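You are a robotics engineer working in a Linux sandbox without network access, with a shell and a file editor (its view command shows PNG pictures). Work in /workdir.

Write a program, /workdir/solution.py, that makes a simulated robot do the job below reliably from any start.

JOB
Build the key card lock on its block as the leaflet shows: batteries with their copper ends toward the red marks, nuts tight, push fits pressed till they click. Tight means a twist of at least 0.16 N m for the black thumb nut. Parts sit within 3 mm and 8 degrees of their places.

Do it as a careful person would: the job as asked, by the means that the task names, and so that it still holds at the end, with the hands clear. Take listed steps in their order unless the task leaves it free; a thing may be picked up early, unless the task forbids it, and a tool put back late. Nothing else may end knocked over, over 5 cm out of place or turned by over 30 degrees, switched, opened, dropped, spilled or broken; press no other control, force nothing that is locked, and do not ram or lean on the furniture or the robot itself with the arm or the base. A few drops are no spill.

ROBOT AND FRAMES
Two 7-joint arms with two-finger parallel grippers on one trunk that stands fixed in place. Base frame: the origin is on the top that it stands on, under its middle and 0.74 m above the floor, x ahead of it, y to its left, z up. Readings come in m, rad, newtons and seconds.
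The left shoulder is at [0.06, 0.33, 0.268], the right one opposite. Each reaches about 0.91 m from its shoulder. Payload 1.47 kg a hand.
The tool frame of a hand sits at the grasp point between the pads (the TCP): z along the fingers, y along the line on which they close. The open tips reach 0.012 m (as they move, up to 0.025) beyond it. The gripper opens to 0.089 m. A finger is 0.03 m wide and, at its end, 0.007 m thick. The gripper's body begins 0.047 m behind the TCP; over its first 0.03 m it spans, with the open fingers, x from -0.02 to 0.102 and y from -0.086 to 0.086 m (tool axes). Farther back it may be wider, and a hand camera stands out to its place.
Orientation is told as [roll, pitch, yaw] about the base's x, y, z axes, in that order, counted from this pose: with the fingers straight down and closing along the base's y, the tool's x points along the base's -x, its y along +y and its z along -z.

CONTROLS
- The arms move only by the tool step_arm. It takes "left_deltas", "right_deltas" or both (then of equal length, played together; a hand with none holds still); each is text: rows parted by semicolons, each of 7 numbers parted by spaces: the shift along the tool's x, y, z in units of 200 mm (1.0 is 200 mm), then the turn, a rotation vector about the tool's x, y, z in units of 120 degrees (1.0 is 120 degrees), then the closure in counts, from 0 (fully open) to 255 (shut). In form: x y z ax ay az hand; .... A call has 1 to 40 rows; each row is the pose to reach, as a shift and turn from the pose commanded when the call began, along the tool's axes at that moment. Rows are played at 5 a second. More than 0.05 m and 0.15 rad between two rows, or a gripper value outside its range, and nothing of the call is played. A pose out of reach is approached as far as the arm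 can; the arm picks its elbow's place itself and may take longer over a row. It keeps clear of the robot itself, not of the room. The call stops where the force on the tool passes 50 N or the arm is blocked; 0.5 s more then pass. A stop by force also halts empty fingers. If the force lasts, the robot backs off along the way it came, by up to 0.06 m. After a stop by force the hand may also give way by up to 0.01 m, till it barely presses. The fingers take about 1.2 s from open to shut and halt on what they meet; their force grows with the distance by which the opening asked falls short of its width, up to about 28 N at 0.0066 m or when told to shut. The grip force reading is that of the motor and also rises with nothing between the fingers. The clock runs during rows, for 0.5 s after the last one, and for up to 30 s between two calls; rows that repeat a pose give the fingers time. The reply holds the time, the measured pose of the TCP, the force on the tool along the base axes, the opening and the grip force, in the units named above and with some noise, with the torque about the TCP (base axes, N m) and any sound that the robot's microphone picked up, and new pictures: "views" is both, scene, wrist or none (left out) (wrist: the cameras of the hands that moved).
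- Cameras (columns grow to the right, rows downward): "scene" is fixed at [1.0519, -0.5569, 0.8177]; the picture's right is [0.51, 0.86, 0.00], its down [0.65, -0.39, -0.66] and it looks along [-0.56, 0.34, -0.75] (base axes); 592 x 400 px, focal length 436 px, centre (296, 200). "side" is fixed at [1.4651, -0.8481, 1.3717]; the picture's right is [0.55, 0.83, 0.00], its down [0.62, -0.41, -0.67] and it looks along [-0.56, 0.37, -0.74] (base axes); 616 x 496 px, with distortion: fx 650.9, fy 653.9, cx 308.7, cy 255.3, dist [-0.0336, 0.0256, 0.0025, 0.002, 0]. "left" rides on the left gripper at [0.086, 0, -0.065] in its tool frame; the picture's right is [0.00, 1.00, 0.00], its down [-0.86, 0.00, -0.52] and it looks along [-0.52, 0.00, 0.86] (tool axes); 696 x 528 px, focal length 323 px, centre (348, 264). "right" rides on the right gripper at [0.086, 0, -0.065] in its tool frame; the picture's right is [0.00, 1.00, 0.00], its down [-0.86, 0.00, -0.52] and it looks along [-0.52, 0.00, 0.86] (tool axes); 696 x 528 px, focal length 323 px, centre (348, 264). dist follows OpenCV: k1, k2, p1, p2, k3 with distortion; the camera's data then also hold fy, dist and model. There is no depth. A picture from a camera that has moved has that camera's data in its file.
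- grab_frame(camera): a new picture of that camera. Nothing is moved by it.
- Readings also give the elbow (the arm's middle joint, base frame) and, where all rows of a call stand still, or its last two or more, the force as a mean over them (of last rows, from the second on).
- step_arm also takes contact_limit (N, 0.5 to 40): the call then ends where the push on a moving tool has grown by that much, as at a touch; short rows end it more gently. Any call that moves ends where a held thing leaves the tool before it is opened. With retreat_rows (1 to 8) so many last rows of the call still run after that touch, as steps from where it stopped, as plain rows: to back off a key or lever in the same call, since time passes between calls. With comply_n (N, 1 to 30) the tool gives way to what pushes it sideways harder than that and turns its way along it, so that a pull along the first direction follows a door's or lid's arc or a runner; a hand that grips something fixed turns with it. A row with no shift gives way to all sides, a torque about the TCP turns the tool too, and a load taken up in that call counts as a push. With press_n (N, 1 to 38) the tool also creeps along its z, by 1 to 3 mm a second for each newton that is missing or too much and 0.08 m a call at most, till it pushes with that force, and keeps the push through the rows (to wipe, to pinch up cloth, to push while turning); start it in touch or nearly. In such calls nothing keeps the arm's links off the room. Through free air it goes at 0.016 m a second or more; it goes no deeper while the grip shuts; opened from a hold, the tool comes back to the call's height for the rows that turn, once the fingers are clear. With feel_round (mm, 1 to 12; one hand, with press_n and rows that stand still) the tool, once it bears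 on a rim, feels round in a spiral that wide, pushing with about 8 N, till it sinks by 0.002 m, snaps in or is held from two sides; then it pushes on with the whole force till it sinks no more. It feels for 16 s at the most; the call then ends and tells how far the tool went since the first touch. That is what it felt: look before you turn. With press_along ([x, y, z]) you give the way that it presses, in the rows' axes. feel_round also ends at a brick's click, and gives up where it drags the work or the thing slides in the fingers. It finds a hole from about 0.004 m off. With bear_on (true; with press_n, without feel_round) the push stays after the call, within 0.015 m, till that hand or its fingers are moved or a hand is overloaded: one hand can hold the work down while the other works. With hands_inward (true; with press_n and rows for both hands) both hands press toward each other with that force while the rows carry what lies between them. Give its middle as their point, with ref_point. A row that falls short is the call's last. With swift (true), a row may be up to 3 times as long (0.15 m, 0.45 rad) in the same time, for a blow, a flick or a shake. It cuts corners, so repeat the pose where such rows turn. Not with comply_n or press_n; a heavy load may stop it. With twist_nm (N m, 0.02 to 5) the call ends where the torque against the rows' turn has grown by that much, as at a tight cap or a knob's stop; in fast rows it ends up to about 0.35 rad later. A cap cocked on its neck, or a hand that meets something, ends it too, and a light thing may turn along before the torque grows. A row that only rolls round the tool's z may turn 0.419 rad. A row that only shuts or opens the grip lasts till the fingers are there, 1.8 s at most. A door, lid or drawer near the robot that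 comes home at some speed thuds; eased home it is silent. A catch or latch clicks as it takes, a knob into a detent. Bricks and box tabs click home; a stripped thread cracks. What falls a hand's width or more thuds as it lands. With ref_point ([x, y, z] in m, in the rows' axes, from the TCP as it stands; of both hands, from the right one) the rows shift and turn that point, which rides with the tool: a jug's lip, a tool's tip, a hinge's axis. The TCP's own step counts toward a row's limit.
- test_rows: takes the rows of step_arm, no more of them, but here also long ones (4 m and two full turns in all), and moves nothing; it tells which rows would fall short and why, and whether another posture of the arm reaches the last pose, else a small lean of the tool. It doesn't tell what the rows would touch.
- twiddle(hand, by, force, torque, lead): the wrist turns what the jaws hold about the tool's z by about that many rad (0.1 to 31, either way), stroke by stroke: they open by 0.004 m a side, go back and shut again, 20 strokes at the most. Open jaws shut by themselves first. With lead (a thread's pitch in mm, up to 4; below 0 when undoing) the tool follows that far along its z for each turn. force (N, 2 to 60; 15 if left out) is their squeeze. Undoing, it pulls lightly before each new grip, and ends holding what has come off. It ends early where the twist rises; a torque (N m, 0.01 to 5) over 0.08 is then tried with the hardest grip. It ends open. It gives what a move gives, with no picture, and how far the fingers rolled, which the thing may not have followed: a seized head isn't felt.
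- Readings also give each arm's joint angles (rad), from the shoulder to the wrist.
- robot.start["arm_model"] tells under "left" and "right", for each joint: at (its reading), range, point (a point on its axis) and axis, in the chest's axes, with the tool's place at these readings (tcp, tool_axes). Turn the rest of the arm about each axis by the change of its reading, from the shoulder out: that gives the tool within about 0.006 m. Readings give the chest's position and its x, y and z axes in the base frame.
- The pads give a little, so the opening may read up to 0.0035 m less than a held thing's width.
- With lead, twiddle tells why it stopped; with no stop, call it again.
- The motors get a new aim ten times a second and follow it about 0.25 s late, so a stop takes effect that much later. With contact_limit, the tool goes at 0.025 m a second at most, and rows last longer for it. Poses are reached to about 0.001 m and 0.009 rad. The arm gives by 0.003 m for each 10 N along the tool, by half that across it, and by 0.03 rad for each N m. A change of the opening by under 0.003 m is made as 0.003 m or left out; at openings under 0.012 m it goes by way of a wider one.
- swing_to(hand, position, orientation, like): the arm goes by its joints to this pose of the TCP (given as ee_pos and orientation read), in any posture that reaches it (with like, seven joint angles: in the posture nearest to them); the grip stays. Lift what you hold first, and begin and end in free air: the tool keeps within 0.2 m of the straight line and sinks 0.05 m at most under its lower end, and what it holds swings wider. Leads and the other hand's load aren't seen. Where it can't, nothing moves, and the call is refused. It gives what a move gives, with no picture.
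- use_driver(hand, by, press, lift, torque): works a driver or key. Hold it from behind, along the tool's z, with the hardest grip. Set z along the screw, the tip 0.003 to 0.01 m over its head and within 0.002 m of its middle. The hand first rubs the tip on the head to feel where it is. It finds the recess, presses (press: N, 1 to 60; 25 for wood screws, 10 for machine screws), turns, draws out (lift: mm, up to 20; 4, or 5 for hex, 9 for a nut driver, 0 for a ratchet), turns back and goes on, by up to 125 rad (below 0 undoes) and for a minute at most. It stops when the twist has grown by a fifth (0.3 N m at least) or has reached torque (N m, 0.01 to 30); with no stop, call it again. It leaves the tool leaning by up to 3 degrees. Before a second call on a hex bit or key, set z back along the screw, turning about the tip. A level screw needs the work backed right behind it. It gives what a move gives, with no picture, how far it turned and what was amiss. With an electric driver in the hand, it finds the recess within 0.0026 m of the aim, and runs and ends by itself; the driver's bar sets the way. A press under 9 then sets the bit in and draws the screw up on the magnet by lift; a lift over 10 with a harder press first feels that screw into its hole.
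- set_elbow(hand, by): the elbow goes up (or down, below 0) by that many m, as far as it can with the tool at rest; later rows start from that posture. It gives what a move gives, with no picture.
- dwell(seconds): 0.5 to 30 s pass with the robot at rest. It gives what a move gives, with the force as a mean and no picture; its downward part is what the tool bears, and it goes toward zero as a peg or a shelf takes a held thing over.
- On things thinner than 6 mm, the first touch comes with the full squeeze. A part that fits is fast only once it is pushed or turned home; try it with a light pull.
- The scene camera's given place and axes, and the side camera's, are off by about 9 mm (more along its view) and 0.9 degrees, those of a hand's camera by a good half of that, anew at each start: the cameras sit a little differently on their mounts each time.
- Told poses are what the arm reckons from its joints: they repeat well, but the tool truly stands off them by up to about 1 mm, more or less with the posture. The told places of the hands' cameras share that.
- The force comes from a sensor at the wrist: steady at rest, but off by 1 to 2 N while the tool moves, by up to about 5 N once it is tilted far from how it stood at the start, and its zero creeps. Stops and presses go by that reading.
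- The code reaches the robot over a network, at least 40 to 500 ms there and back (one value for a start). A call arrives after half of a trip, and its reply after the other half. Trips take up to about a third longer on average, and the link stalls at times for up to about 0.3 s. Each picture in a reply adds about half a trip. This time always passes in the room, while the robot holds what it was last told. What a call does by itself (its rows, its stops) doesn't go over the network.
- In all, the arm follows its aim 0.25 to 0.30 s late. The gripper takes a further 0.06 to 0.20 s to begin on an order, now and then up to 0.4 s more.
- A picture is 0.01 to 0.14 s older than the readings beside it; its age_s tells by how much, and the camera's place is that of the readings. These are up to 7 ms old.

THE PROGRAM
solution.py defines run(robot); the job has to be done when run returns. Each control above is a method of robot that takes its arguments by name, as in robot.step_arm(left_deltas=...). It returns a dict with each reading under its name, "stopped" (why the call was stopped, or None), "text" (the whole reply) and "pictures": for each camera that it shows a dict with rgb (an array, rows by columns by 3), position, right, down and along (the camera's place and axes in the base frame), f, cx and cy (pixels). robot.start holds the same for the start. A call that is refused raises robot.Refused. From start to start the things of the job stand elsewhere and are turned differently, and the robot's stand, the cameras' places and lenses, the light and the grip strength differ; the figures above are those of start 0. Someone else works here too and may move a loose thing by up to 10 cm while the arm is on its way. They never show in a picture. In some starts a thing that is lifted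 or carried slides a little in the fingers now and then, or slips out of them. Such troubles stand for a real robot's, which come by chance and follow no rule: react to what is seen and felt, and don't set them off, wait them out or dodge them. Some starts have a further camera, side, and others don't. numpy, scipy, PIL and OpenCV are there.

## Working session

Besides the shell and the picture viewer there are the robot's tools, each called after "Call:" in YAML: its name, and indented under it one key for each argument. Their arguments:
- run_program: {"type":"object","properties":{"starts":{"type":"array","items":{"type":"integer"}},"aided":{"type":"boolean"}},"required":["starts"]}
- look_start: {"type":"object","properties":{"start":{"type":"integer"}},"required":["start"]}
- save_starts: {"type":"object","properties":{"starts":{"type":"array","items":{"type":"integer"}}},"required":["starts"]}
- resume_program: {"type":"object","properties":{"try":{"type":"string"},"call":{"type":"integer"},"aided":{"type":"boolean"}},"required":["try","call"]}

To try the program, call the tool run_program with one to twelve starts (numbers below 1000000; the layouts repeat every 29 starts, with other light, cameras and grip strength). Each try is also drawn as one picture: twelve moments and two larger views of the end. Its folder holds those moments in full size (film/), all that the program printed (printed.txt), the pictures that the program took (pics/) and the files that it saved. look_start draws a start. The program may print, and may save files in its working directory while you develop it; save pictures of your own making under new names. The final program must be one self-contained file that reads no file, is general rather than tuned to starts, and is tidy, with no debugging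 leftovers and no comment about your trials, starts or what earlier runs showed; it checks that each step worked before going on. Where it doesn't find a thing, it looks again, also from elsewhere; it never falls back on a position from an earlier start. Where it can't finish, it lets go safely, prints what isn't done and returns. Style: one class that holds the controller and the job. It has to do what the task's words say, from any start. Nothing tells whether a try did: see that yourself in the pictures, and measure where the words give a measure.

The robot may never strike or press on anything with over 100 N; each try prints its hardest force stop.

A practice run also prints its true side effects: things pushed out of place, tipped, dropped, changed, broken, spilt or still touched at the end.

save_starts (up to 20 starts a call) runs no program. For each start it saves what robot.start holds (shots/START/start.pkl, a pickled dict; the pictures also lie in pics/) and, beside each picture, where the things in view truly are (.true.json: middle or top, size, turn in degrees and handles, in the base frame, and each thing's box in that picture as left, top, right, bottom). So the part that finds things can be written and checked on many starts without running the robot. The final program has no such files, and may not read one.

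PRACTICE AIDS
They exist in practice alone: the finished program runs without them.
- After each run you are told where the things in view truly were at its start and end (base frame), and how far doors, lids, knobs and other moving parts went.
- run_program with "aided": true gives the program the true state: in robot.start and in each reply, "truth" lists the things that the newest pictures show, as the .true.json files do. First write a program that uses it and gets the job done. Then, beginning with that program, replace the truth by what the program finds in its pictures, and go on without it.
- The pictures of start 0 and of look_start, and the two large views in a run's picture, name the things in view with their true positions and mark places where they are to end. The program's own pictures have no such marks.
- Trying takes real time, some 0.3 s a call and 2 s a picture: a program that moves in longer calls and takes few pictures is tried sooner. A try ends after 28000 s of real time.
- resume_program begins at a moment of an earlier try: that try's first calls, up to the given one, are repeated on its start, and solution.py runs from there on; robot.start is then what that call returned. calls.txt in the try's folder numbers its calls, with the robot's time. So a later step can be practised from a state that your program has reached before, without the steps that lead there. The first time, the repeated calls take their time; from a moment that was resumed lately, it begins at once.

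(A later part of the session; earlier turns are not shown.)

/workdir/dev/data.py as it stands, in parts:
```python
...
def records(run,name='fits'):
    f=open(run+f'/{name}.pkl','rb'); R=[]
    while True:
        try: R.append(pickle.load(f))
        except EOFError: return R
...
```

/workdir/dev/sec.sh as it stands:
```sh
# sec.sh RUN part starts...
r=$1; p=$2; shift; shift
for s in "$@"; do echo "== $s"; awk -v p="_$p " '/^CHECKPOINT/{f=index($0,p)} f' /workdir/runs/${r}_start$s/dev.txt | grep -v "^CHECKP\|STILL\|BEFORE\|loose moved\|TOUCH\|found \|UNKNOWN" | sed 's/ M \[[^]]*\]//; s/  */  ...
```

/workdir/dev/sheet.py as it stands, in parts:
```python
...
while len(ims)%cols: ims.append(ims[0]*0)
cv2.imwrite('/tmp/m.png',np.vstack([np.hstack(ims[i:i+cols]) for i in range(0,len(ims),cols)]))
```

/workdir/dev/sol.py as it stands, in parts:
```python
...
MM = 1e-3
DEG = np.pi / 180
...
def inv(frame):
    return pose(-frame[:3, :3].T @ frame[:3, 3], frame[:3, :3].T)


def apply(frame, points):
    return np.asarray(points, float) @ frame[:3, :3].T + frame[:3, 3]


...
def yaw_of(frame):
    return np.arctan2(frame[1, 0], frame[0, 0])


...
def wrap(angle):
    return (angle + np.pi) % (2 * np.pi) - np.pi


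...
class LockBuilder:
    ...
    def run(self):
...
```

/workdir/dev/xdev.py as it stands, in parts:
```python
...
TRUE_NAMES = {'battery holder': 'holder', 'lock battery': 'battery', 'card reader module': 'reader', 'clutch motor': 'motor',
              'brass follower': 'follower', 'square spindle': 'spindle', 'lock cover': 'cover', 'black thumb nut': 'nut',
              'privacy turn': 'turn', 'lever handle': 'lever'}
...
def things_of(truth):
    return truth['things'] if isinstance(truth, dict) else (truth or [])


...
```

```bash
cd /workdir/runs && cat > /workdir/dev/tr.py <<'EOF'
# tr.py RUN start name from to : truth of a part over the views
import sys; a=sys.argv[1:]
exec(open('/workdir/dev/data.py').read())
for r in records(f'/workdir/runs/{a[0]}_start{a[1]}','views'):
    if int(a[3])<=r['call']<=int(a[4]):
        b=[t for t in things_of(r['truth']) if t['name']=='lock test block']
        for t in things_of(r['truth']):
            if TRUE_NAMES.get(t['name'])==a[2]: print(r['call'],r['who'],(apply(inv(r['block']),t['centre'])/MM).round(1),'yaw %.0f'%(wrap(t['yaw']*DEG-yaw_of(r['block']))/DEG),'tilt',t['tilt'],'block',b and (apply(inv(r['block']),b[0]['centre'])/MM).round(1),{k:v for k,v in t.items() if k not in('name','centre','yaw','tilt','size','box')} if len(a)>5 else '')
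EOF
cat > /workdir/dev/crop.py <<'EOF'
# crop.py x0 y0 x1 y1 zoom cols RUN_start:call ...
import sys,cv2,numpy as np
a=sys.argv[1:]; x0,y0,x1,y1=map(int,a[:4]); z=float(a[4]); cols=int(a[5]); ims=[]
for s in a[6:]:
    if ':' in s: run,s=s.split(':')
    r,n=run.split('_'); im=cv2.imread(f'/workdir/runs/{r}_start{n}/v{int(s):03d}.png')
    im=cv2.resize(im[y0:y1,x0:x1],None,fx=z,fy=z,interpolation=cv2.INTER_CUBIC if z>1 else cv2.INTER_AREA); cv2.putText(im,f'{n}:{s}',(4,16),0,.5,(0,255,0),1); ims.append(im)
while len(ims)%cols: ims.append(ims[0]*0)
cv2.imwrite('/tmp/m.png',np.vstack([np.hstack(ims[i:i+cols]) for i in range(0,len(ims),cols)]))
EOF
python /workdir/dev/tr.py 021 26 reader 190 222 1; python /workdir/dev/tr.py 021 2 reader 250 280;  python /workdir/dev/tr.py 021 4 reader 240 270; ls 021_start26 | grep "^v2[123]" | tr '\n' ' '; sh /workdir/dev/sec.sh 021 reader 1 22 24 7 | grep "==\|press\|touch\|snap"
```

```text
191 take [-138.9 -199.2   32.7] yaw -1 tilt 0 block [ 0.6 -0.3 42.9] {'foot_top_z': [0.032, 0.051]}
195 line_up [11.6  0.9 71.9] yaw 0 tilt 0 block [ 0.6 -0.3 42.9] {'foot_top_z': [0.071, 0.09]}
217 mount [ 9.7 -0.2 57.1] yaw 0 tilt 13 block [-0.3 -0.3 43. ] {'foot_top_z': [0.051, 0.078]}
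254 line_up [11.2  1.5 71.1] yaw 0 tilt 1 block [-0.7 -0.4 43.1] 
276 mount [ 8.5 -0.8 56.1] yaw 1 tilt 9 block [-1.6 -0.6 43.1] 
241 line_up [13.2  0.4 73. ] yaw 0 tilt 0 block [ 0.2  0.9 43. ] 
263 measure_seated [11.5  0.1 53. ] yaw 1 tilt 0 block [ 0.5  0.4 43. ] 
267 measure_loose [11.4  0.4 53.3] yaw 1 tilt 0 block [ 0.4  0.7 43.3] 
270 still_there [11.4  0.4 53.3] yaw 1 tilt 0 block [ 0.4  0.7 43.3] 
v217.png v223.png v227.png v231.png v235.png v239.png == 1
 touch (0.00 0.62 6.19 | 0.18 0.33 -0.02) F [0.3 0.1 0.3] w 22.1
 press 12 (0.00 0.57 4.56 | 0.30 -0.30 -0.02) F [-0.9 -1.2 11.6] w 22.1
 press 21 (-0.87 0.55 2.04 | 0.70 -0.88 -0.01) F [-0.7 -0.1 17.3] w 22.1
 press 30 (-1.56 0.51 0.55 | 0.52 -0.59 -0.02) F [-2. -1.3 31. ] w 22.1
 press 38 (-1.58 0.61 0.35 | 0.81 -0.59 -0.01) F [ 0.2 0.6 36.6] w 22.1
 press 1 (-1.78 0.21 0.94 | 0.01 -0.70 -0.02) F [3.7 1.4 1. ] w 22.1
 touch tip [11.43 -0.6 66.11] F [-0.1 0. 0. ] w 0.0
 press 12 tip [12.58 0.01 65.02] F [ 0.2 0.5 10.7] w 0.0
 press 21 tip [12.89 0.03 64.72] F [-0.7 -0.7 20.6] w 0.0
 press 30 tip [13.8 0.04 64.02] F [-2. -1.3 30.5] w 0.0
 [295 step_arm] heard: snap
 press 38 tip [16.04 0.07 61.62] F [ 0.2 -0.5 39.3] w 0.0
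 press 1 tip [ 8.77 -1.89 62.01] F [1.2 0.3 2.7] w 0.0
== 22
 touch (-0.03 -0.17 6.84 | 0.12 0.35 -0.03) F [-0.1 0.2 -0.5] w 22.0
 press 12 (-0.05 0.19 3.71 | 0.01 -0.10 -0.09) F [-1.1 0.5 10.8] w 22.0
 press 21 (-1.06 0.31 0.04 | 0.01 0.41 -0.03) F [-1.9 0.8 20.6] w 22.0
 press 30 (-1.19 0.38 -0.21 | 0.24 1.27 -0.09) F [-1.1 -0.1 30.3] w 22.0
 press 38 (-1.53 0.34 -0.95 | 0.52 2.19 -0.04) F [-0.2 0.1 36.5] w 22.0
 press 1 (0.25 -0.04 -0.51 | 0.41 1.21 -0.04) F [ 2.7 -2.3 1. ] w 22.0
 touch tip [10.86 0.27 63.16] F [-0.1 -0.1 0.8] w 0.0
 press 12 tip [ 9.86 0.5 62.86] F [-0.8 0.2 11.2] w 0.0
 [274 step_arm] heard: snap
 press 21 tip [ 9.77 0.52 62.86] F [-1.2 0.6 20.6] w 0.0
 press 1 tip [14.75 -0.36 62.87] F [-0.2 0. 1.1] w 0.0
== 24
 touch (0.33 0.10 6.48 | -0.10 0.06 -0.03) F [ 0.6 -0.6 -0.3] w 22.0
 press 12 (0.33 0.48 4.75 | 0.01 -0.51 -0.03) F [-1.4 -1.4 11.7] w 22.0
 press 21 (-0.52 0.68 0.53 | 0.13 -1.03 -0.02) F [-1.3 -0.5 19.1] w 22.0
 press 30 (-0.54 0.68 0.44 | 0.13 -0.86 -0.02) F [ 0.3 -0.8 29. ] w 22.0
 press 38 (-0.26 0.69 -1.01 | 0.01 0.06 -0.03) F [ 3.1 -0.8 35.7] w 22.0
 [203 step_arm] heard: snap
 press 1 (-0.65 0.67 -1.12 | 0.13 -0.11 -0.03) F [ 6. 0.4 -0.1] w 22.0
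== 7
 touch (0.30 0.82 5.71 | 0.42 -0.22 0.02) F [ 0.5 0.6 -1.7] w 22.0
 press 12 (0.27 0.95 4.39 | 0.53 -0.50 0.02) F [ 0. 0.5 10.3] w 22.0
 press 21 (-0.82 0.57 1.99 | 0.82 -0.68 -0.09) F [-2.2 -0.9 19.7] w 22.0
 press 30 (-0.87 0.67 -0.38 | 0.70 -0.05 0.02) F [ 1.1 -0.2 28.4] w 22.0
 [430 step_arm] heard: snap
 press 38 (-0.06 0.68 -2.36 | 0.82 0.30 -0.10) F [ 3.1 -0.2 34.7] w 22.0
 press 1 (-0.37 0.47 -2.37 | 0.82 0.07 -0.09) F [3.6 0.8 1.2] w 22.0
```

```bash
cd /workdir/runs && sh /workdir/dev/sec.sh 021 cover 4 | grep -v "TRUE\|taken" | awk '/touch/{n++; if(n>12&&n<36) next} 1'; sh /workdir/dev/sec.sh 021 cover 20 1 2 5 22 24 26 7 | grep "==\|touch\|measure_held\|seated"
```

```text
== 4
PLAN cover right cost 0.00 lean 0/0 x-axis [ 1. -0. -0.] tip [-0. 0. 11.] 0.0 s at 518 s
 HELD take cover off by [ 1.6 -0.9 0.2] yaw 1 tilt 0
 HELD line_up cover off by [ 1.4 -0.1 -0.4] yaw 0 tilt 0
 374 measure_held cover moved (-0.68 0.00 0.00 | 0.00 0.27 0.13) share 0.59 at (-0.96 -110.18 108.08 | 0.13 0.32 0.25)
 374 measure_block block moved (0.20 -0.26 -0.15 | -0.02 0.00 -0.06) share 0.67 at (558.54 -106.03 7.85 | -0.02 0.00 6.50)
 touch (0.11 -0.41 21.65 | -0.21 -0.07 -0.09) F [-0.4 -0.4 -3.1] w 58.0
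 touch (0.08 1.19 21.05 | 0.48 0.04 -0.09) F [-0.6 -0.4 -2.2] w 58.0
 touch (0.41 0.15 19.74 | -0.27 -0.48 0.14) F [-0.8 0.1 -1.7] w 58.0
 touch (-1.26 0.35 20.85 | 0.02 0.33 0.02) F [-0.5 -0.3 -1.8] w 58.0
 touch (0.51 -1.45 20.34 | -0.38 -0.25 0.08) F [-0.5 0. -1.9] w 58.0
 touch (0.40 -0.54 20.05 | 0.30 -0.13 -0.38) F [-0.2 -0.3 -1.9] w 58.0
 touch (1.69 -0.02 19.85 | -0.10 -0.13 0.20) F [-0.6 0.4 -1.4] w 58.0
 touch (-1.55 1.44 20.25 | 0.25 0.15 -0.26) F [-0.4 0. -2. ] w 58.0
 touch (-1.73 1.48 17.54 | -0.10 -0.19 0.25) F [-0.8 -0.3 -2.3] w 58.0
 touch (-1.39 -0.13 18.65 | 0.19 0.27 -0.21) F [-0.5 0. -2.2] w 58.0
 touch (-1.77 -0.99 16.04 | -0.21 -0.25 0.14) F [ 1. 0. -3.2] w 58.0
 touch (-1.04 -1.09 16.45 | -0.21 0.04 0.14) F [-0.3 0.1 -2. ] w 58.0
 touch (-0.93 2.40 12.55 | 0.13 0.15 0.54) F [ 0.5 -2.2 -2.5] w 58.0
 touch (-1.56 0.55 12.35 | -0.10 0.04 -0.26) F [ 2. -2.3 -3. ] w 58.0
TROUBLE the cover keeps catching on its seat at call 449 tool (-0.78 0.60 85.75 | 179.90 -0.62 0.01) q [ 0.34 0.41 0.09 1.9 -0.05 0.83 0.35]
 HELD mount cover off by [ 2.1 -0.4 -0.4] yaw -0 tilt 2
 touch (-1.34 -116.77 -37.27 | -0.10 0.73 0.03) F [-0.7 -0.4 -2.6] w 58.0
SURVEY 1 4 s cpu 247 MB cov1.30 lev1.05 nut1.76 nut1.73 tur1.50
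PLAN cover right cost 0.01 lean 1/0 x-axis [ 1. -0. -0.] tip [-0. 0. 11.] 0.0 s at 662 s
TROUBLE the cover is not where it was at call 486 tool (-0.78 -116.85 77.52 | -179.98 -0.01 1.25) q [ 0.18 0.37 0.02 2. -0.01 0.79 0.1 ]
CLOSEUPS cover 490
SURVEY 2 6 s cpu 247 MB lev1.05 nut1.76 nut1.73 tur1.50 cov1.30
PLAN cover right cost 0.00 lean 0/0 x-axis [ 1. -0. -0.] tip [-0. 0. 11.] 0.0 s at 712 s
 HELD take cover off by [ 2. -0.5 0.1] yaw 0 tilt 0
 HELD line_up cover off by [ 2.2 -0.1 0.3] yaw 0 tilt 0
 537 measure_held cover moved (-0.32 -0.00 0.00 | 0.00 0.28 0.46) share 0.52 at (-0.50 -110.05 107.22 | 0.02 0.34 0.47)
 537 measure_block block moved (0.18 0.67 -0.38 | -0.03 -0.01 -0.07) share 0.66 at (558.65 -105.34 7.62 | -0.03 -0.01 6.43)
 touch (-0.25 -0.90 10.38 | -0.26 0.06 -0.21) F [-1.2 -1. -2.4] w 58.0
 touch (0.37 0.68 12.58 | 0.14 -0.23 0.31) F [-1.6 -1.2 -2.4] w 58.0
 touch (-0.06 0.35 5.98 | 0.03 0.12 0.25) F [-1.5 -2.1 -2.5] w 58.0
 touch (-1.46 0.08 5.28 | 0.03 0.41 0.02) F [-0.2 -2.9 -2.7] w 58.0
 touch (-0.92 0.07 3.38 | -0.09 0.18 0.02) F [-1.2 -1. -2.3] w 58.0
 touch (-0.15 -1.12 4.98 | -0.09 0.18 0.02) F [-1.9 -0.6 -2.4] w 58.0
 touch (0.28 -0.47 4.98 | 0.02 -0.28 -0.21) F [-5.5 -0.8 -1.7] w 58.0
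 touch (0.27 0.26 6.68 | -0.09 -0.11 0.13) F [-3.8 -2.8 -2. ] w 58.0
 touch (0.01 1.01 7.48 | 0.14 0.12 0.19) F [-1. -3.8 -2.8] w 58.0
 touch (-1.66 1.11 9.18 | 0.14 -0.11 0.25) F [ 0.3 -2.7 -1.8] w 58.0
 touch (-1.99 0.53 4.08 | 0.14 0.18 0.02) F [-0.5 -1. -2.4] w 58.0
 touch (-1.22 -1.07 3.28 | -0.09 -0.22 0.19) F [-1.7 1.4 -2.4] w 58.0
 touch (-0.54 -1.27 1.78 | -0.09 0.12 0.25) F [-1.9 0.6 -3.2] w 58.0
 568 measure_block block moved (0.56 -0.10 -0.00 | -0.01 0.02 0.07) share 0.90 at (559.21 -105.38 8.00 | -0.01 0.02 6.50)
 568 measure_seated cover moved (0.05 -0.97 -0.00 | 0.00 0.00 -0.07) share 0.69 at (0.05 -0.97 40.20 | 0.00 0.00 -0.07)
== 20
 352 measure_held cover moved (-0.18 -0.00 0.00 | -0.00 0.23 0.31) share 0.54 at (-0.55 -110.05 107.29 | -0.05 0.25 0.32)
 touch (0.33 -0.58 10.73 | -0.14 -0.04 0.09) F [-0.3 0.6 -3.6] w 58.0
 touch (0.29 1.26 0.53 | -0.08 0.36 0.32) F [ 1.1 1.2 -2.8] w 58.0
 361 measure_seated cover moved (0.42 0.84 0.00 | 0.00 -0.00 -0.03) share 0.86 at (0.42 0.84 40.20 | 0.00 0.00 -0.03)
== 1
 462 measure_held cover moved (-0.72 0.00 0.00 | -0.00 0.24 -0.42) share 0.58 at (-0.68 -110.18 106.70 | 0.01 0.35 -0.78)
 touch (0.10 -0.62 9.92 | -0.10 -0.05 -0.05) F [ 0.3 0.2 -3.1] w 58.1
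 touch (-0.05 0.92 10.72 | -0.10 -0.05 -0.05) F [ 0.2 -0.5 -2.9] w 58.1
 touch (-0.12 1.12 9.72 | 0.59 0.01 0.35) F [ 0. -0.2 -2.8] w 58.1
 touch (-0.87 0.07 -0.08 | 0.02 0.41 -0.11) F [ 0.7 0.3 -2.5] w 58.1
 475 measure_seated cover moved (-0.20 0.19 0.00 | -0.00 0.00 0.27) share 0.79 at (-0.20 0.19 40.20 | -0.00 -0.00 0.27)
== 2
 462 measure_held cover moved (-0.80 -0.00 0.00 | -0.00 -0.10 -0.07) share 0.59 at (-0.43 -110.97 107.67 | 0.06 -0.04 0.07)
 touch (-0.16 -0.25 10.21 | -0.21 -0.33 -0.49) F [-0.4 -0.4 -3.4] w 58.1
 touch (0.04 0.96 12.21 | 0.25 0.41 0.31) F [-1.3 -0.5 -3.1] w 58.1
 touch (0.24 0.72 12.81 | -0.15 -0.10 0.14) F [-0.3 -0.2 -3.4] w 58.1
 touch (-1.20 -0.14 0.91 | -0.27 0.07 -0.26) F [-0.7 -0.4 -2.3] w 58.1
 475 measure_seated cover moved (-0.69 0.03 -0.00 | -0.00 0.00 -0.23) share 0.67 at (-0.69 0.03 40.20 | -0.00 0.00 -0.23)
== 5
 490 measure_held cover moved (-0.55 -0.00 0.00 | -0.00 0.32 -0.22) share 0.59 at (-0.02 -110.21 107.22 | -0.05 0.32 -0.20)
 touch (-0.62 -0.05 9.75 | 0.20 0.09 -0.17) F [-0.2 0.8 -3.9] w 58.1
 touch (0.05 0.93 12.05 | -0.09 -0.02 0.29) F [-0.4 0.7 -3.7] w 58.1
 touch (0.03 1.18 11.85 | -0.20 0.15 -0.11) F [-1.1 0.9 -3.5] w 58.1
 touch (-1.05 -0.46 5.05 | 0.26 0.04 -0.11) F [-0.4 0.7 -3.3] w 58.1
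 touch (-0.63 -0.85 3.15 | 0.03 0.21 -0.05) F [-0.6 1.6 -4. ] w 58.1
 touch (-0.16 -0.52 4.35 | 0.03 0.04 0.01) F [-1.9 0.7 -2.7] w 58.1
 touch (-0.16 -0.01 4.75 | 0.03 0.15 -0.11) F [-3.3 1.3 -3.5] w 58.1
 touch (0.03 1.59 4.75 | 0.03 -0.25 0.01) F [-3. -0.1 -4. ] w 58.1
 touch (-0.95 1.01 2.55 | 0.03 -0.19 0.12) F [-0.8 -0.4 -1.7] w 58.1
 513 measure_seated cover moved (-0.24 0.81 0.00 | 0.00 0.00 0.18) share 0.80 at (-0.24 0.81 40.20 | 0.00 0.00 0.18)
== 22
 359 measure_held cover moved (-0.86 -0.00 0.00 | 0.00 0.40 0.21) share 0.59 at (-0.80 -110.12 108.03 | 0.00 0.55 0.35)
 touch (-0.41 0.11 0.14 | 0.03 0.17 0.11) F [ 0.4 -0.2 -2. ] w 58.0
 366 measure_seated cover moved (0.21 0.41 0.00 | -0.00 0.00 0.17) share 0.86 at (0.21 0.41 40.20 | -0.00 0.00 0.17)
== 24
 357 measure_held cover moved (-1.02 0.00 -0.00 | -0.00 -0.77 0.08) share 0.40 at (-0.05 -110.38 108.00 | 0.30 -0.99 0.32)
 touch (0.39 0.32 -0.15 | -0.21 -0.22 -0.03) F [-0.2 -0.3 -1.7] w 58.1
 364 measure_seated cover moved (-0.48 -0.19 -0.00 | 0.00 0.00 0.32) share 0.67 at (-0.48 -0.19 40.20 | 0.00 0.00 0.32)
== 26
 386 measure_held cover moved (-0.22 -0.00 0.00 | -0.00 0.34 0.17) share 0.40 at (0.02 -111.42 107.39 | 0.29 0.16 -0.29)
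 touch (0.06 -0.37 0.22 | -0.09 -0.01 0.37) F [ 0.2 0.4 -2.2] w 58.0
 393 measure_seated cover moved (-0.07 -0.08 -0.00 | 0.00 -0.00 0.19) share 0.68 at (-0.07 -0.08 40.20 | 0.00 -0.00 0.19)
== 7
 614 measure_held cover moved (-1.60 0.00 -0.00 | 0.00 0.40 -0.22) share 0.56 at (-1.28 -110.21 106.27 | -0.28 0.56 -0.23)
 touch (0.59 -0.61 10.93 | 0.04 0.06 -0.21) F [ 0.2 -0.1 -3.1] w 58.1
 touch (0.86 0.86 10.93 | 0.15 0.12 0.19) F [ 0.2 -1.5 -3.3] w 58.1
 touch (-0.58 0.80 12.83 | -0.19 -0.28 0.19) F [ 0.1 -0.7 -2.6] w 58.1
 touch (-1.41 -0.02 3.03 | -0.13 0.06 -0.10) F [ 0.5 0.1 -3. ] w 58.1
 touch (-0.90 -0.56 1.63 | -0.08 0.29 0.30) F [-0.1 0. -2.2] w 58.1
 629 measure_seated cover moved (-1.87 0.14 0.00 | 0.00 0.00 0.46) share 0.50 at (-1.87 0.14 40.20 | 0.00 0.00 0.46)
```

```bash
cd /workdir/runs && sh /workdir/dev/sec.sh 021 follower 4 20 1 2 5 22 24 26 7 9| grep "==\|touch\|seated\|TROUBLE" | tr '\n' ' ' | sed 's/==/\n/g; s/F \[[^]]*\]//g; s/[0-9]* measure_seated follower moved ([^)]*)//g' | cut -c1-330; sh /workdir/dev/sec.sh 021 spindle 4 20 2 22 26 | grep "==\|touch\|seated\|TROUBLE\|PLAN\|held\|HELD"
```

```text
 4  touch (0.00 0.26 5.88 | -0.35 0.04 0.00)  w 25.6  touch (0.69 0.68 4.47 | 0.12 -0.25 -0.03)  w 25.6  touch (-0.37 0.94 3.50 | -0.09 0.44 -0.06)  w 25.6  touch (-1.20 -0.00 3.57 | 0.12 -0.25 -0.09)  w 25.6  touch (0.23 -1.21 2.78 | -0.25 0.04 -0.01)  w 25.6  touch (-0.35 -0.28 2.38 | 0.02 -0.02 0.04)  w 25.6   share 0.60 at (
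 20  touch (0.28 -0.07 2.94 | 0.01 0.10 0.08)  w 26.0  touch (0.21 0.59 3.34 | -0.10 -0.02 0.08)  w 26.0  touch (-0.98 0.37 -0.86 | 0.01 0.10 0.08)  w 26.0   share 0.49 at (99.03 0.12 43.50 | 0.00 0.00 3.57) 
 1  touch (-0.33 -0.16 -0.89 | 0.01 0.06 0.09)  w 25.8   share 0.58 at (99.23 -0.39 43.50 | 0.00 0.00 2.17) 
 2  touch (0.51 0.16 -0.01 | 0.27 0.00 -0.24)  w 25.8   share 0.35 at (99.28 -0.13 43.50 | -0.00 -0.00 0.27) 
 5  touch (0.30 0.19 2.19 | 0.03 0.09 0.07)  w 26.0   share 0.63 at (98.71 -0.14 43.50 | -0.00 -0.00 0.13) 
 22  touch (0.39 -0.14 2.34 | -0.16 -0.14 0.12)  w 25.9   share 0.66 at (99.69 0.19 43.50 | 0.00 -0.00 -0.64) 
 24 TROUBLE the follower is not where it was at call 240 tool (249.08 -31.17 88.10 | 170.05 -30.45 33.90) q [ 0.19 1.01 -0.02 1. -0.25 0.79 0.67]  touch (0.37 0.27 -0.59 | 0.22 -0.08 -0.23)  w 26.0   share 0.42 at (99.13 -0.87 43.50 | -0.00 -0.00 -0.60) 
 26  touch (-0.02 0.40 -0.41 | 0.21 0.15 0.09)  w 26.0   share 0.65 at (99.55 -0.12 43.50 | 0.00 -0.00 -0.98) 
 7 TROUBLE the follower is not where it was at call 464 tool (253.58 -33.10 85.04 | 175.82 -30.46 11.69) q [-0.04 1.02 -0.02 0.91 -0.05 1.1 0.54] TROUBLE the follower is not where it was at call 509 tool (254.59 -33.49 85.84 | 176.13 -28.09 12.13) q [-0.04 1.02 -0.01 0.91 -0.07 1.09 0.52]  touch (0.03 -0.15 -0.26 | -0.10 0.01 0.
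 9  touch (0.23 -0.93 3.87 | -0.17 -0.08 -0.47)  w 25.6  touch (0.49 0.72 4.07 | 0.12 0.32 0.51)  w 25.6  touch (-0.73 1.21 3.67 | -0.23 -0.08 -0.47)  w 25.6  touch (-0.42 -0.60 3.97 | -0.11 -0.08 0.05)  w 25.6  touch (-0.33 -1.41 3.87 | 0.00 0.20 0.11)  w 25.6  touch (0.21 -0.46 4.07 | -0.22 -0.20 0.10)  w 25.6  touch (0.81 0.3
== 4
PLAN spindle right cost 0.76 lean 22/22 x-axis [ 0.92 -0. 0.38] tip [ 0. -9.66 33.36] 0.3 s at 465 s
 HELD take spindle off by [ 2. -0.7 0.5] yaw -91 tilt 0
 HELD line_up spindle off by [ 1.3 -0.5 1.4] yaw -90 tilt 0
 331 measure_held spindle moved (0.00 -0.29 0.15 | 0.09 0.00 -0.00) share 0.46 at (98.79 -0.73 69.45 | 0.19 0.30 82.62)
 touch (0.37 -0.94 11.29 | -0.31 -0.01 0.08) F [-0.1 -0.3 0.6] w 8.0
 touch (1.12 0.27 11.29 | 0.09 -0.28 0.08) F [-0.3 -0.3 0.5] w 8.0
 touch (0.41 0.24 11.39 | 0.27 0.14 -0.38) F [0.1 0. 0.5] w 8.0
 touch (0.18 0.96 11.49 | -0.31 0.25 0.09) F [0.3 0. 0.4] w 8.0
 touch (-0.78 0.74 11.29 | 0.09 -0.28 0.08) F [0.3 1.2 0.2] w 8.0
 touch (-0.51 -0.76 10.89 | 0.09 -0.23 0.17) F [-0.2 0.7 0.4] w 8.0
 touch (-0.89 -1.08 10.99 | -0.13 0.46 -0.40) F [-0.2 0.1 0.7] w 8.0
 touch (0.35 0.43 12.29 | -0.14 0.09 0.21) F [ 0.4 -0.9 0.4] w 8.0
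 touch (0.74 1.64 13.09 | -0.13 -0.12 0.13) F [ 0. -1.1 -0.1] w 8.0
 touch (0.10 1.72 11.99 | 0.27 -0.28 0.08) F [-0.1 -1. 0.5] w 8.0
 touch (0.24 1.42 11.79 | -0.25 -0.12 -0.39) F [-0.1 -0.4 0.4] w 8.0
 touch (-2.51 0.20 0.29 | -0.02 0.36 0.16) F [-0.6 0.2 0.7] w 8.0
 360 measure_seated spindle moved (0.75 0.45 0.00 | -0.00 -0.00 0.02) share 0.13 at (98.05 0.29 43.50 | -0.00 -0.00 82.49)
== 20
PLAN spindle right cost 0.00 lean 0/0 x-axis [ 1. -0. 0.] tip [ 0. 0. 29.] 0.0 s at 529 s
 HELD take spindle off by [ 0.2 0.3 -0.6] yaw 91 tilt 0
 HELD line_up spindle off by [-0.2 0.2 -0.4] yaw 91 tilt 1
 327 measure_held spindle moved (-0.00 -0.65 0.00 | -0.21 0.00 0.00) share 0.55 at (98.52 -0.13 70.25 | -0.63 0.18 -90.02)
 touch (0.50 -0.35 10.27 | 0.21 -0.17 0.04) F [-0.7 0.6 -0.2] w 8.0
 touch (-0.64 -0.00 10.38 | -0.36 0.18 0.05) F [ 0.3 0. -0.7] w 8.0
 touch (-0.33 -0.15 -0.63 | 0.21 -0.22 0.04) F [-0.6 0.7 0.6] w 8.0
 338 measure_seated spindle moved (-0.66 0.67 0.00 | 0.00 -0.00 -0.26) share 0.61 at (99.67 0.66 43.50 | -0.00 0.00 -90.26)
== 2
TROUBLE the spindle is not to be seen at call 361 tool (101.17 0.02 115.61 | -176.26 0.30 -35.33) q [ 0.17 0.41 0. 1.96 -0.23 0.4 0.45]
PLAN none spindle
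TROUBLE the spindle cannot be gripped where it lies at call 402 tool (-304.19 18.62 209.55 | 121.09 -112.27 20.74) q [ 0.83 -0.53 -0.01 2.54 -0.24 1.39 2.47]
PLAN spindle right cost 0.50 lean 15/15 x-axis [ 0.97 -0. 0.26] tip [ 0. -7.68 31.67] 0.2 s at 676 s
 HELD take spindle off by [ 0.2 -0.4 0.1] yaw -89 tilt 0
 HELD line_up spindle off by [ 1. 0.1 -0.8] yaw -89 tilt 0
 441 measure_held spindle moved (0.00 0.01 0.01 | 0.06 -0.00 -0.00) share 0.47 at (98.63 0.59 68.43 | 0.02 0.19 90.12)
 touch (0.25 -0.32 -0.66 | 0.01 0.10 -0.31) F [-0.1 0.1 -0.7] w 8.2
 448 measure_seated spindle moved (0.57 -0.57 0.00 | -0.00 0.00 0.83) share 0.63 at (99.57 0.57 43.50 | 0.00 0.00 90.83)
== 22
PLAN spindle left cost 0.66 lean 8/7 x-axis [-0.99 0. -0.13] tip [-2.46 0. 29.98] 0.1 s at 502 s
 HELD take spindle off by [ 0.1 0. -0.2] yaw -180 tilt 0
 HELD line_up spindle off by [ 1. -0.7 -0.9] yaw 180 tilt 0
 338 measure_held spindle moved (-1.00 -0.00 0.11 | -0.00 0.20 0.00) share 0.39 at (100.22 0.92 70.21 | -0.51 0.16 179.11)
 touch (0.39 0.17 -1.22 | -0.01 -0.06 -0.22) F [0.1 0. 0.7] w 7.9
 345 measure_seated spindle moved (1.26 -0.32 0.00 | 0.00 0.00 -0.00) share 0.87 at (98.43 0.52 43.50 | -0.00 0.00 179.36)
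== 26
PLAN spindle right cost 1.11 lean 23/22 x-axis [ 0.92 -0. 0.38] tip [ 9.47 0. 33.83] 0.3 s at 481 s
TROUBLE the spindle is not where it was at call 298 tool (245.14 -116.77 88.27 | -169.90 -31.11 -33.66) q [-0.11 1.05 0.03 0.94 0.15 0.79 -0.44]
PLAN spindle right cost 0.90 lean 23/22 x-axis [ 0.92 -0. 0.38] tip [ 9.47 0. 33.83] 0.3 s at 552 s
 HELD take spindle off by [ 1.4 0.2 -0. ] yaw 1 tilt 0
 HELD line_up spindle off by [1.8 0.2 0.6] yaw 0 tilt 0
 365 measure_held spindle moved (0.31 0.00 0.19 | -0.00 0.23 -0.00) share 0.52 at (100.69 -0.41 69.88 | 0.23 0.23 -0.82)
 touch (-0.06 -0.50 -0.59 | -0.08 -0.29 0.10) F [0. 0.4 0.5] w 8.1
 372 measure_seated spindle moved (0.30 0.33 -0.00 | -0.00 -0.00 -0.28) share 0.79 at (99.86 0.21 43.50 | -0.00 0.00 -1.26)
```

```bash
cd /workdir/runs && sh /workdir/dev/sec.sh 021 nut 22 7 | grep "==\|touch\|twiddle\|TROUBLE\|press" | awk '/touch/{n++; if(n>3) next} !/touch/{n=0} 1' | cut -c1-200 | head -32; grep -h twiddle 021_start*/dev.txt | sed 's/.*twiddle\] //; s/[0-9.]\+/N/g' | sort | uniq -c; for p in nut turn lever; do sh /workdir/dev/sec.sh 021 $p 20 1 2 4 5 22 24 26 | grep "==\|touch (\|snap\|press [0-9]* (" | awk '/==/{printf "\n%s:",$2} /touch/{printf " t%s",$4} /snap/{printf " SNAP"} /press/{printf " p%s=%s",$2,$5}' | cut -c1-150; done
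```

```text
== 22
 touch (0.15 0.05 4.21 | 0.25 0.21 -0.29) F [ 0.2 0.1 -0.5] w 22.0
 press 4 (0.18 -0.00 4.11 | 0.15 0.16 -0.29) F [-0.5 0.9 4.1] w 22.0
 [386 twiddle] fingers rolled: 16.755 | strokes: 6
 [387 twiddle] fingers rolled: 15.882 | strokes: 6
 [388 twiddle] fingers rolled: 1.082 | strokes: 2 | stopped: the grip shut on nothing
TROUBLE the nut did not come fast at call 390 tool (-147.77 0.30 138.11 | -113.04 -139.40 0.74) q [ 0.23 0.61 0.33 1.46 -0.21 1.09 -1.03]
 touch (-0.44 -0.26 13.76 | 0.17 0.12 0.12) F [-0.3 0.1 0.6] w 22.0
 touch (-0.47 -0.16 13.76 | 0.17 0.12 0.12) F [-0.3 -0.2 0.8] w 22.0
 touch (0.87 -1.07 13.96 | -0.28 -0.08 0.06) F [-0.3 -0.1 0.6] w 22.0
TROUBLE the nut keeps catching on its seat at call 509 tool (-150.89 1.37 116.76 | 166.17 68.92 0.21) q [ 0.43 0.63 0.07 1.46 -0.05 1.06 -2.13]
 touch (-234.77 198.44 -74.28 | 0.06 -0.16 12.32) F [-0.4 0.3 0.2] w 22.0
 touch (-0.12 -0.21 13.69 | -0.21 0.04 -0.10) F [-0.6 0.1 0.2] w 22.0
 touch (-0.35 -0.46 13.90 | 0.24 0.16 -0.10) F [0. 0.5 0.5] w 22.0
TROUBLE the nut keeps catching on its seat at call 641 tool (-151.21 1.82 116.30 | 166.59 68.13 0.40) q [ 0.43 0.64 0.07 1.45 -0.05 1.06 -2.16]
 touch (-238.45 194.04 -74.42 | -0.07 -0.46 14.11) F [0. 0.1 0.4] w 22.0
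 touch (0.23 0.05 4.23 | 0.13 -0.18 0.13) F [-0.4 -0.3 0.2] w 21.6
 press 4 (0.17 0.06 4.23 | 0.21 -0.26 0.13) F [ 0.9 -1.1 3. ] w 21.6
 [694 twiddle] fingers rolled: 16.406 | strokes: 6
 [695 twiddle] fingers rolled: 15.708 | strokes: 6
 [696 twiddle] fingers rolled: 5.637 | strokes: 4 | stopped: the twist at the wrist rose to the torque asked for
== 7
 touch (0.28 0.17 4.65 | 0.08 0.49 0.21) F [ 1.1 -0.2 0.5] w 21.6
 press 4 (0.35 0.10 4.55 | 0.12 0.29 -0.19) F [0.8 1. 4.3] w 21.6
 [649 twiddle] fingers rolled: 16.232 | strokes: 6
 [650 twiddle] fingers rolled: 4.503 | strokes: 3 | stopped: it has come off its thread and is still held
TROUBLE the nut did not come fast at call 652 tool (-149.65 -0.89 131.35 | -172.09 50.27 0.33) q [ 0.06 -0.28 0.15 2.61 0.07 0.81 0.94]
 touch (-0.76 -0.22 15.98 | -0.12 -0.19 -0.13) F [-0.3 -0.3 1.2] w 21.6
 touch (1.52 0.44 15.68 | 0.04 0.22 0.33) F [0.4 0.1 0. ] w 21.6
 touch (-0.13 0.85 15.58 | 0.04 0.21 -0.24) F [ 0.2 -0.4 0.3] w 21.6
TROUBLE the nut keeps catching on its seat at call 783 tool (-151.78 1.77 118.68 | -109.07 142.98 0.68) q [ 0.15 -0.26 0.07 2.62 0.04 0.77 2.25]
 touch (105.37 -290.67 -74.46 | 0.01 0.17 -1.04) F [ 0.1 -0.5 0.7] w 21.6
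     39 fingers rolled: N | strokes: N
      1 fingers rolled: N | strokes: N | stopped: it has come off its thread and is still held
      1 fingers rolled: N | strokes: N | stopped: the grip shut on nothing
     17 fingers rolled: N | strokes: N | stopped: the twist at the wrist rose to the torque asked for
      1 heard: pop | fingers rolled: N | strokes: N | stopped: it has come off its thread and is still held

20: t9.11 t9.21 t8.91 t9.40 t10.20 t9.21 t4.51 p4=4.41 t4.73 p4=4.73
1: t7.92 t4.22 p4=4.22 t4.76 p4=4.76
2: t9.06 t4.56 p4=4.56 t9.20 t9.40 t4.70 p4=4.60
4: t4.66 p4=4.66 t8.40 t4.60 p4=4.60
5: t8.79 t8.79 t9.69 t9.19 t4.79 p4=4.69 t5.04 p4=5.04
22: t4.21 p4=4.11 t13.76 t13.76 t13.96 t13.86 t13.96 t13.96 t13.76 t13.96 t13.85 t13.76 t13.76 t13.86 t13.96 t13.76 t13.86 t13.86 t13.65 t13.76 t13.75
24: t8.84 t4.84 p4=4.84 t8.38 t8.98 t8.69 t4.78 p4=4.78
26: t7.51 t9.31 t9.11 t8.61 t5.01 p4=4.41 t8.89 t4.80 p4=4.80

20: t0.92 p12=0.72 p21=0.62 SNAP p30=-0.28 p1=-0.38
1: t1.23 p12=1.03 p21=0.94 SNAP p30=-0.56 p1=-0.56
2: t1.53 p12=1.43 SNAP p21=0.13 p1=0.13
4: t0.96 p12=0.76 SNAP p21=-0.14 p1=-0.14
5: t0.64 p12=0.44 SNAP p21=-0.46 p1=-0.46
22: t0.84 p12=0.64 p21=0.54 SNAP p30=-0.95 p1=-0.85
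24: t1.47 p12=1.27 p21=1.07 SNAP p30=-0.13 p1=-0.03
26: t0.93 p12=0.75 p21=0.60 SNAP p30=-0.77 p1=-0.79

20: t0.72 p12=-0.40 SNAP p21=-4.03 p1=-3.88
1: t-0.68 p12=-0.50 p21=-0.95 p30=-2.92 p38=-7.65 p1=-8.15
2: t1.03 p12=0.07 SNAP p21=-1.83 p1=-2.01
4: t17.27 t16.51 t1.60 p12=0.95 SNAP p21=-0.54 p1=-0.35
5:
part.kind.entry:
22: t0.64 p12=0.27 SNAP p21=-0.78 p1=-0.61
24:
part.kind.entry:
26: t1.51 p12=0.84 SNAP p21=-0.55 p1=-0.38
```

```bash
cd /workdir/runs && sh /workdir/dev/sec.sh 021 battery 7 | grep -v "TRUE\|measure_block" | awk '/PLAN/{n++} n>=3' | awk '/touch \(/{k++; if(k>4) next} !/touch \(/{k=0} 1' | head -50 | cut -c1-190;  sh /workdir/dev/sec.sh 021 battery 9 | awk '/touch \(/{k++; if(k>4) next} !/touch \(/{k=0} 1' | head -36
```

```text
PLAN battery right cost 3.62 lean 22/22 x-axis [-0.92 0. 0.38] tip [-8.16 0. 8.21] 0.4 s at 251 s
 taken w 13.6 27.8 q [ 0.32 -0.38 -0.04 2.94 0.22 0.94 -2.8 ]
 HELD take battery off by [0.5 0.2 0.3] yaw -0 tilt 14
 HELD line_up battery off by [ 0.3 -0.5 0.4] yaw 0 tilt 14
 140 measure_held battery moved (-0.24 -0.00 0.10 | -0.00 0.03 0.00) share 0.24 at (-106.39 9.21 71.35 | 0.11 -0.08 0.26)
 touch (-0.18 -0.24 11.23 | -0.37 0.05 -0.17) F [0.2 0.4 0.4] w 13.6
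 touch (0.55 0.91 10.22 | 0.00 -0.18 0.36) F [0.3 0. 0.2] w 13.6
 touch (-0.01 0.49 9.83 | 0.27 0.34 -0.15) F [0.6 0.2 0.3] w 13.6
 touch (-1.66 0.18 10.02 | 0.11 -0.12 -0.20) F [0.5 0.2 0.8] w 13.6
 touch tip [-106.25 8.98 69.97] F [-0.1 0.1 -0.1] w 0.0
 [168 step_arm] stopped in row 4 (right hand): the force on the tool passed its limit at 96 N (the readings are from after the stop); the commanded pose is now the measur
 press 12 tip [-104.36 9.7 69.37] F [-0.2 0.5 1. ] w 0.0
 press 21 tip [-101.93 10.29 68.08] F [-0.6 0.1 19. ] w 0.0
 press 30 tip [-102.12 10.52 67.53] F [ 1.4 1.5 28.5] w 0.0
 press 38 tip [-102.02 10.31 66.02] F [ 4.2 0.2 35.7] w 0.0
 press 1 tip [-106.99 6.99 67.42] F [ 2.4 -0.2 2.2] w 0.0
TROUBLE the battery did not come fast at call 173 tool (-103.97 8.00 115.33 | 177.59 1.33 -15.02) q [ 0.21 0.02 -0.04 2.31 0.04 0.98 0.34]
SURVEY 1 6 s cpu 234 MB cov1.26 lev0.98 bat1.40 rea0.90 mot1.21 fol0.99 nut1.53 nut1.50 tur1.33 spi1.10
PLAN battery right cost 4.80 lean 23/22 x-axis [0.92 0. 0.38] tip [8.25 0. 7.98] 0.5 s at 372 s
 taken w 13.6 27.3 q [ 0.13 -0.48 -0.07 3. 0.09 1. -2.91]
 HELD take battery off by [ 0. -0.5 0.5] yaw -0 tilt 15
 HELD line_up battery off by [ 0.4 -0.2 1.4] yaw 1 tilt 15
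 216 measure_held battery moved (0.67 -0.00 0.29 | 0.00 0.23 -0.00) share 0.42 at (-105.47 9.65 73.11 | 0.05 0.29 0.05)
 touch (0.68 0.77 19.50 | 0.12 -0.06 0.20) F [-0.1 0.2 -0.6] w 13.6
 touch (0.46 -0.28 19.71 | -0.15 -0.24 -0.42) F [-0.4 -0.3 -0.4] w 13.6
 touch (-0.20 1.48 19.79 | 0.01 0.28 0.10) F [ 0.1 -0.1 -0.8] w 13.6
 touch (-0.17 -0.20 20.01 | -0.15 -0.24 0.15) F [ 0.2 -0.4 -1.3] w 13.6
TROUBLE the battery keeps catching on its seat at call 291 tool (-109.63 9.55 99.50 | 176.47 0.23 35.42) q [ 0.08 -0.21 0.1 2.78 -0.58 0.24 0.95]
 HELD mount battery off by [-10.3 0.2 10.3] yaw -2 tilt 49
 HELD mount battery off by [-0.6 0.1 0.3] yaw 0 tilt 23
 touch (-223.14 -91.32 -40.05 | -0.10 -0.02 179.62) F [0.1 0.3 0.5] w 13.6
CLOSEUPS battery 299
CLOSEUPS battery 311
SURVEY 2 7 s cpu 234 MB cov1.26 lev0.98 bat1.40 rea0.90 mot1.21 fol0.99 nut1.53 nut1.50 tur1.33 spi1.10
PLAN battery right cost 2.76 lean 30/0 x-axis [ 1. 0. -0.] tip [0. 1.75 3.97] 0.5 s at 614 s
TROUBLE the battery has been moved at call 351 tool (-331.66 -68.36 33.36 | -0.38 173.89 -46.24) q [ 0.7 -0.34 -0.01 3.01 -0.4 0.93 -1.92]
SURVEY 3 7 s cpu 248 MB cov1.26 lev0.98 rea0.90 mot1.21 fol0.99 nut1.53 nut1.50 tur1.33 spi1.10 bat1.48
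SKIP battery
PLAN battery right cost 4.76 lean 23/22 x-axis [0.92 0. 0.38] tip [7.14 0. 8.06] 0.4 s at 670 s
 taken w 13.6 27.8 q [ 0.1 -0.47 -0.05 2.99 0.11 1. -2.92]
 HELD take battery off by [-0.2 -0.2 0. ] yaw 0 tilt 14
 HELD line_up battery off by [-0.5 -0.1 0.4] yaw 0 tilt 14
 395 measure_held battery moved (-0.99 0.00 -0.40 | 0.00 0.21 -0.00) share 0.37 at (-49.70 9.38 71.00 | 0.22 0.49 0.13)
 touch (0.34 1.32 6.50 | 0.11 -0.24 0.10) F [ 1.6 1.8 -1.3] w 13.6
 touch tip [-48.8 8.53 66.43] F [-0.1 -0.1 -0.3] w 0.0
 [405 step_arm] heard: snap
 press 12 tip [-47.79 9.19 60.43] F [-1.3 -1.4 10.4] w 0.0
 press 1 tip [-50.12 8.44 60.83] F [0.7 0.6 0.6] w 0.0
 409 measure_seated battery moved (-0.62 0.44 0.00 | -0.00 0.00 -0.47) share 0.68 at (-49.47 9.49 47.40 | -0.00 0.00 -0.47)
== 9
PLAN battery right cost 1.59 lean 0/0 x-axis [-1. 0. -0.] tip [0. 0. 2.75] 0.2 s at 172 s
 TRUE battery off by [0.6 0.9 0. ] yaw 0 tilt 15
 taken w 13.7 27.9 q [ 0.48 0.4 0.01 2.05 -0.01 0.7 -0.92]
 HELD take battery off by [ 0.6 -0.7 0.6] yaw 0 tilt 15
 HELD line_up battery off by [0.1 0.3 0.3] yaw 0 tilt 15
 108 measure_held battery moved (0.01 -0.00 0.00 | 0.00 -0.46 -0.00) share 0.47 at (-105.85 -9.42 71.38 | 0.00 -0.52 -0.16)
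 108 measure_block block moved (-0.54 0.17 0.35 | -0.01 -0.07 0.05) share 0.65 at (527.93 158.47 8.35 | 0.05 -0.06 80.71)
 touch (-0.06 0.05 11.68 | 0.01 0.13 -0.21) F [0.2 0. 0.9] w 13.7
 touch (0.20 0.93 11.58 | 0.06 0.13 0.31) F [0.2 0.4 0.6] w 13.7
 touch (0.21 0.98 11.48 | -0.17 -0.33 -0.21) F [-0.5 0.1 0.6] w 13.7
 touch (-1.16 -0.78 11.58 | 0.12 0.18 0.02) F [ 0.2 -0.2 0.6] w 13.7
 touch tip [-105.86 -8.97 66.52] F [ 0.3 -0.6 1. ] w 0.0
 [128 step_arm] heard: snap
 press 12 tip [-105.13 -10.41 60.82] F [-1.3 -1.7 11.3] w 0.0
 press 1 tip [-106.43 -8.56 61.22] F [-0.1 -0.1 0.8] w 0.0
 132 measure_block block moved (-0.14 0.06 0.27 | -0.00 -0.03 -0.03) share 0.75 at (527.85 158.35 8.27 | 0.02 -0.03 80.68)
 132 measure_seated battery moved (1.51 0.09 0.00 | -0.00 0.00 -0.30) share 0.77 at (-104.44 -8.96 47.40 | -0.00 0.00 -0.30)
 TRUE battery off by [ 0.1 -0.2 -0.6] yaw 1 tilt 27
PLAN battery right cost 0.67 lean 0/0 x-axis [1. 0. 0.] tip [ 0. -0. 2.5] 0.8 s at 222 s
 TRUE battery off by [ 0.2 0. -0. ] yaw 0 tilt 15
 taken w 13.7 27.6 q [ 0.41 0.54 0.02 1.86 -0.01 0.76 -0.96]
 HELD take battery off by [ 0.2 -0.5 0.4] yaw -0 tilt 14
 HELD line_up battery off by [-0.1 -0.3 -0.1] yaw 0 tilt 15
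 146 measure_held battery moved (-0.39 0.00 -0.00 | 0.00 0.18 0.00) share 0.53 at (-49.86 -9.55 72.65 | 0.00 0.15 -0.09)
 146 measure_block block moved (-0.66 0.59 0.10 | 0.00 0.00 -1.06) share 0.20 at (527.16 157.79 8.10 | 0.00 0.01 79.62)
 touch (0.36 -0.30 7.45 | -0.05 0.15 0.43) F [-0.1 -0.4 0.7] w 13.7
 touch tip [-48.53 -8.6 68.4 ] F [-0.2 -0.6 1.3] w 0.0
 press 12 tip [-47.36 -10.49 68.2 ] F [-0.9 -1.3 13. ] w 0.0
 press 21 tip [-47.33 -10.59 68.2 ] F [-0.5 0.4 20.4] w 0.0
 press 30 tip [-47.28 -10.52 68.1 ] F [-0.1 -0.3 29.2] w 0.0
 press 38 tip [-47.23 -10.55 68.1 ] F [-1. -1.3 38.5] w 0.0
 press 1 tip [-53.73 -3.97 65.6 ] F [-0.6 1.5 2.7] w 0.0
TROUBLE the battery did not come fast at call 159 tool (-54.29 -3.81 115.16 | -179.30 -0.48 1.49) q [ 0.73 0.68 0.04 1.38 -0.02 1.1 -0.65]
CLOSEUPS cover 163
CLOSEUPS holder 178
```

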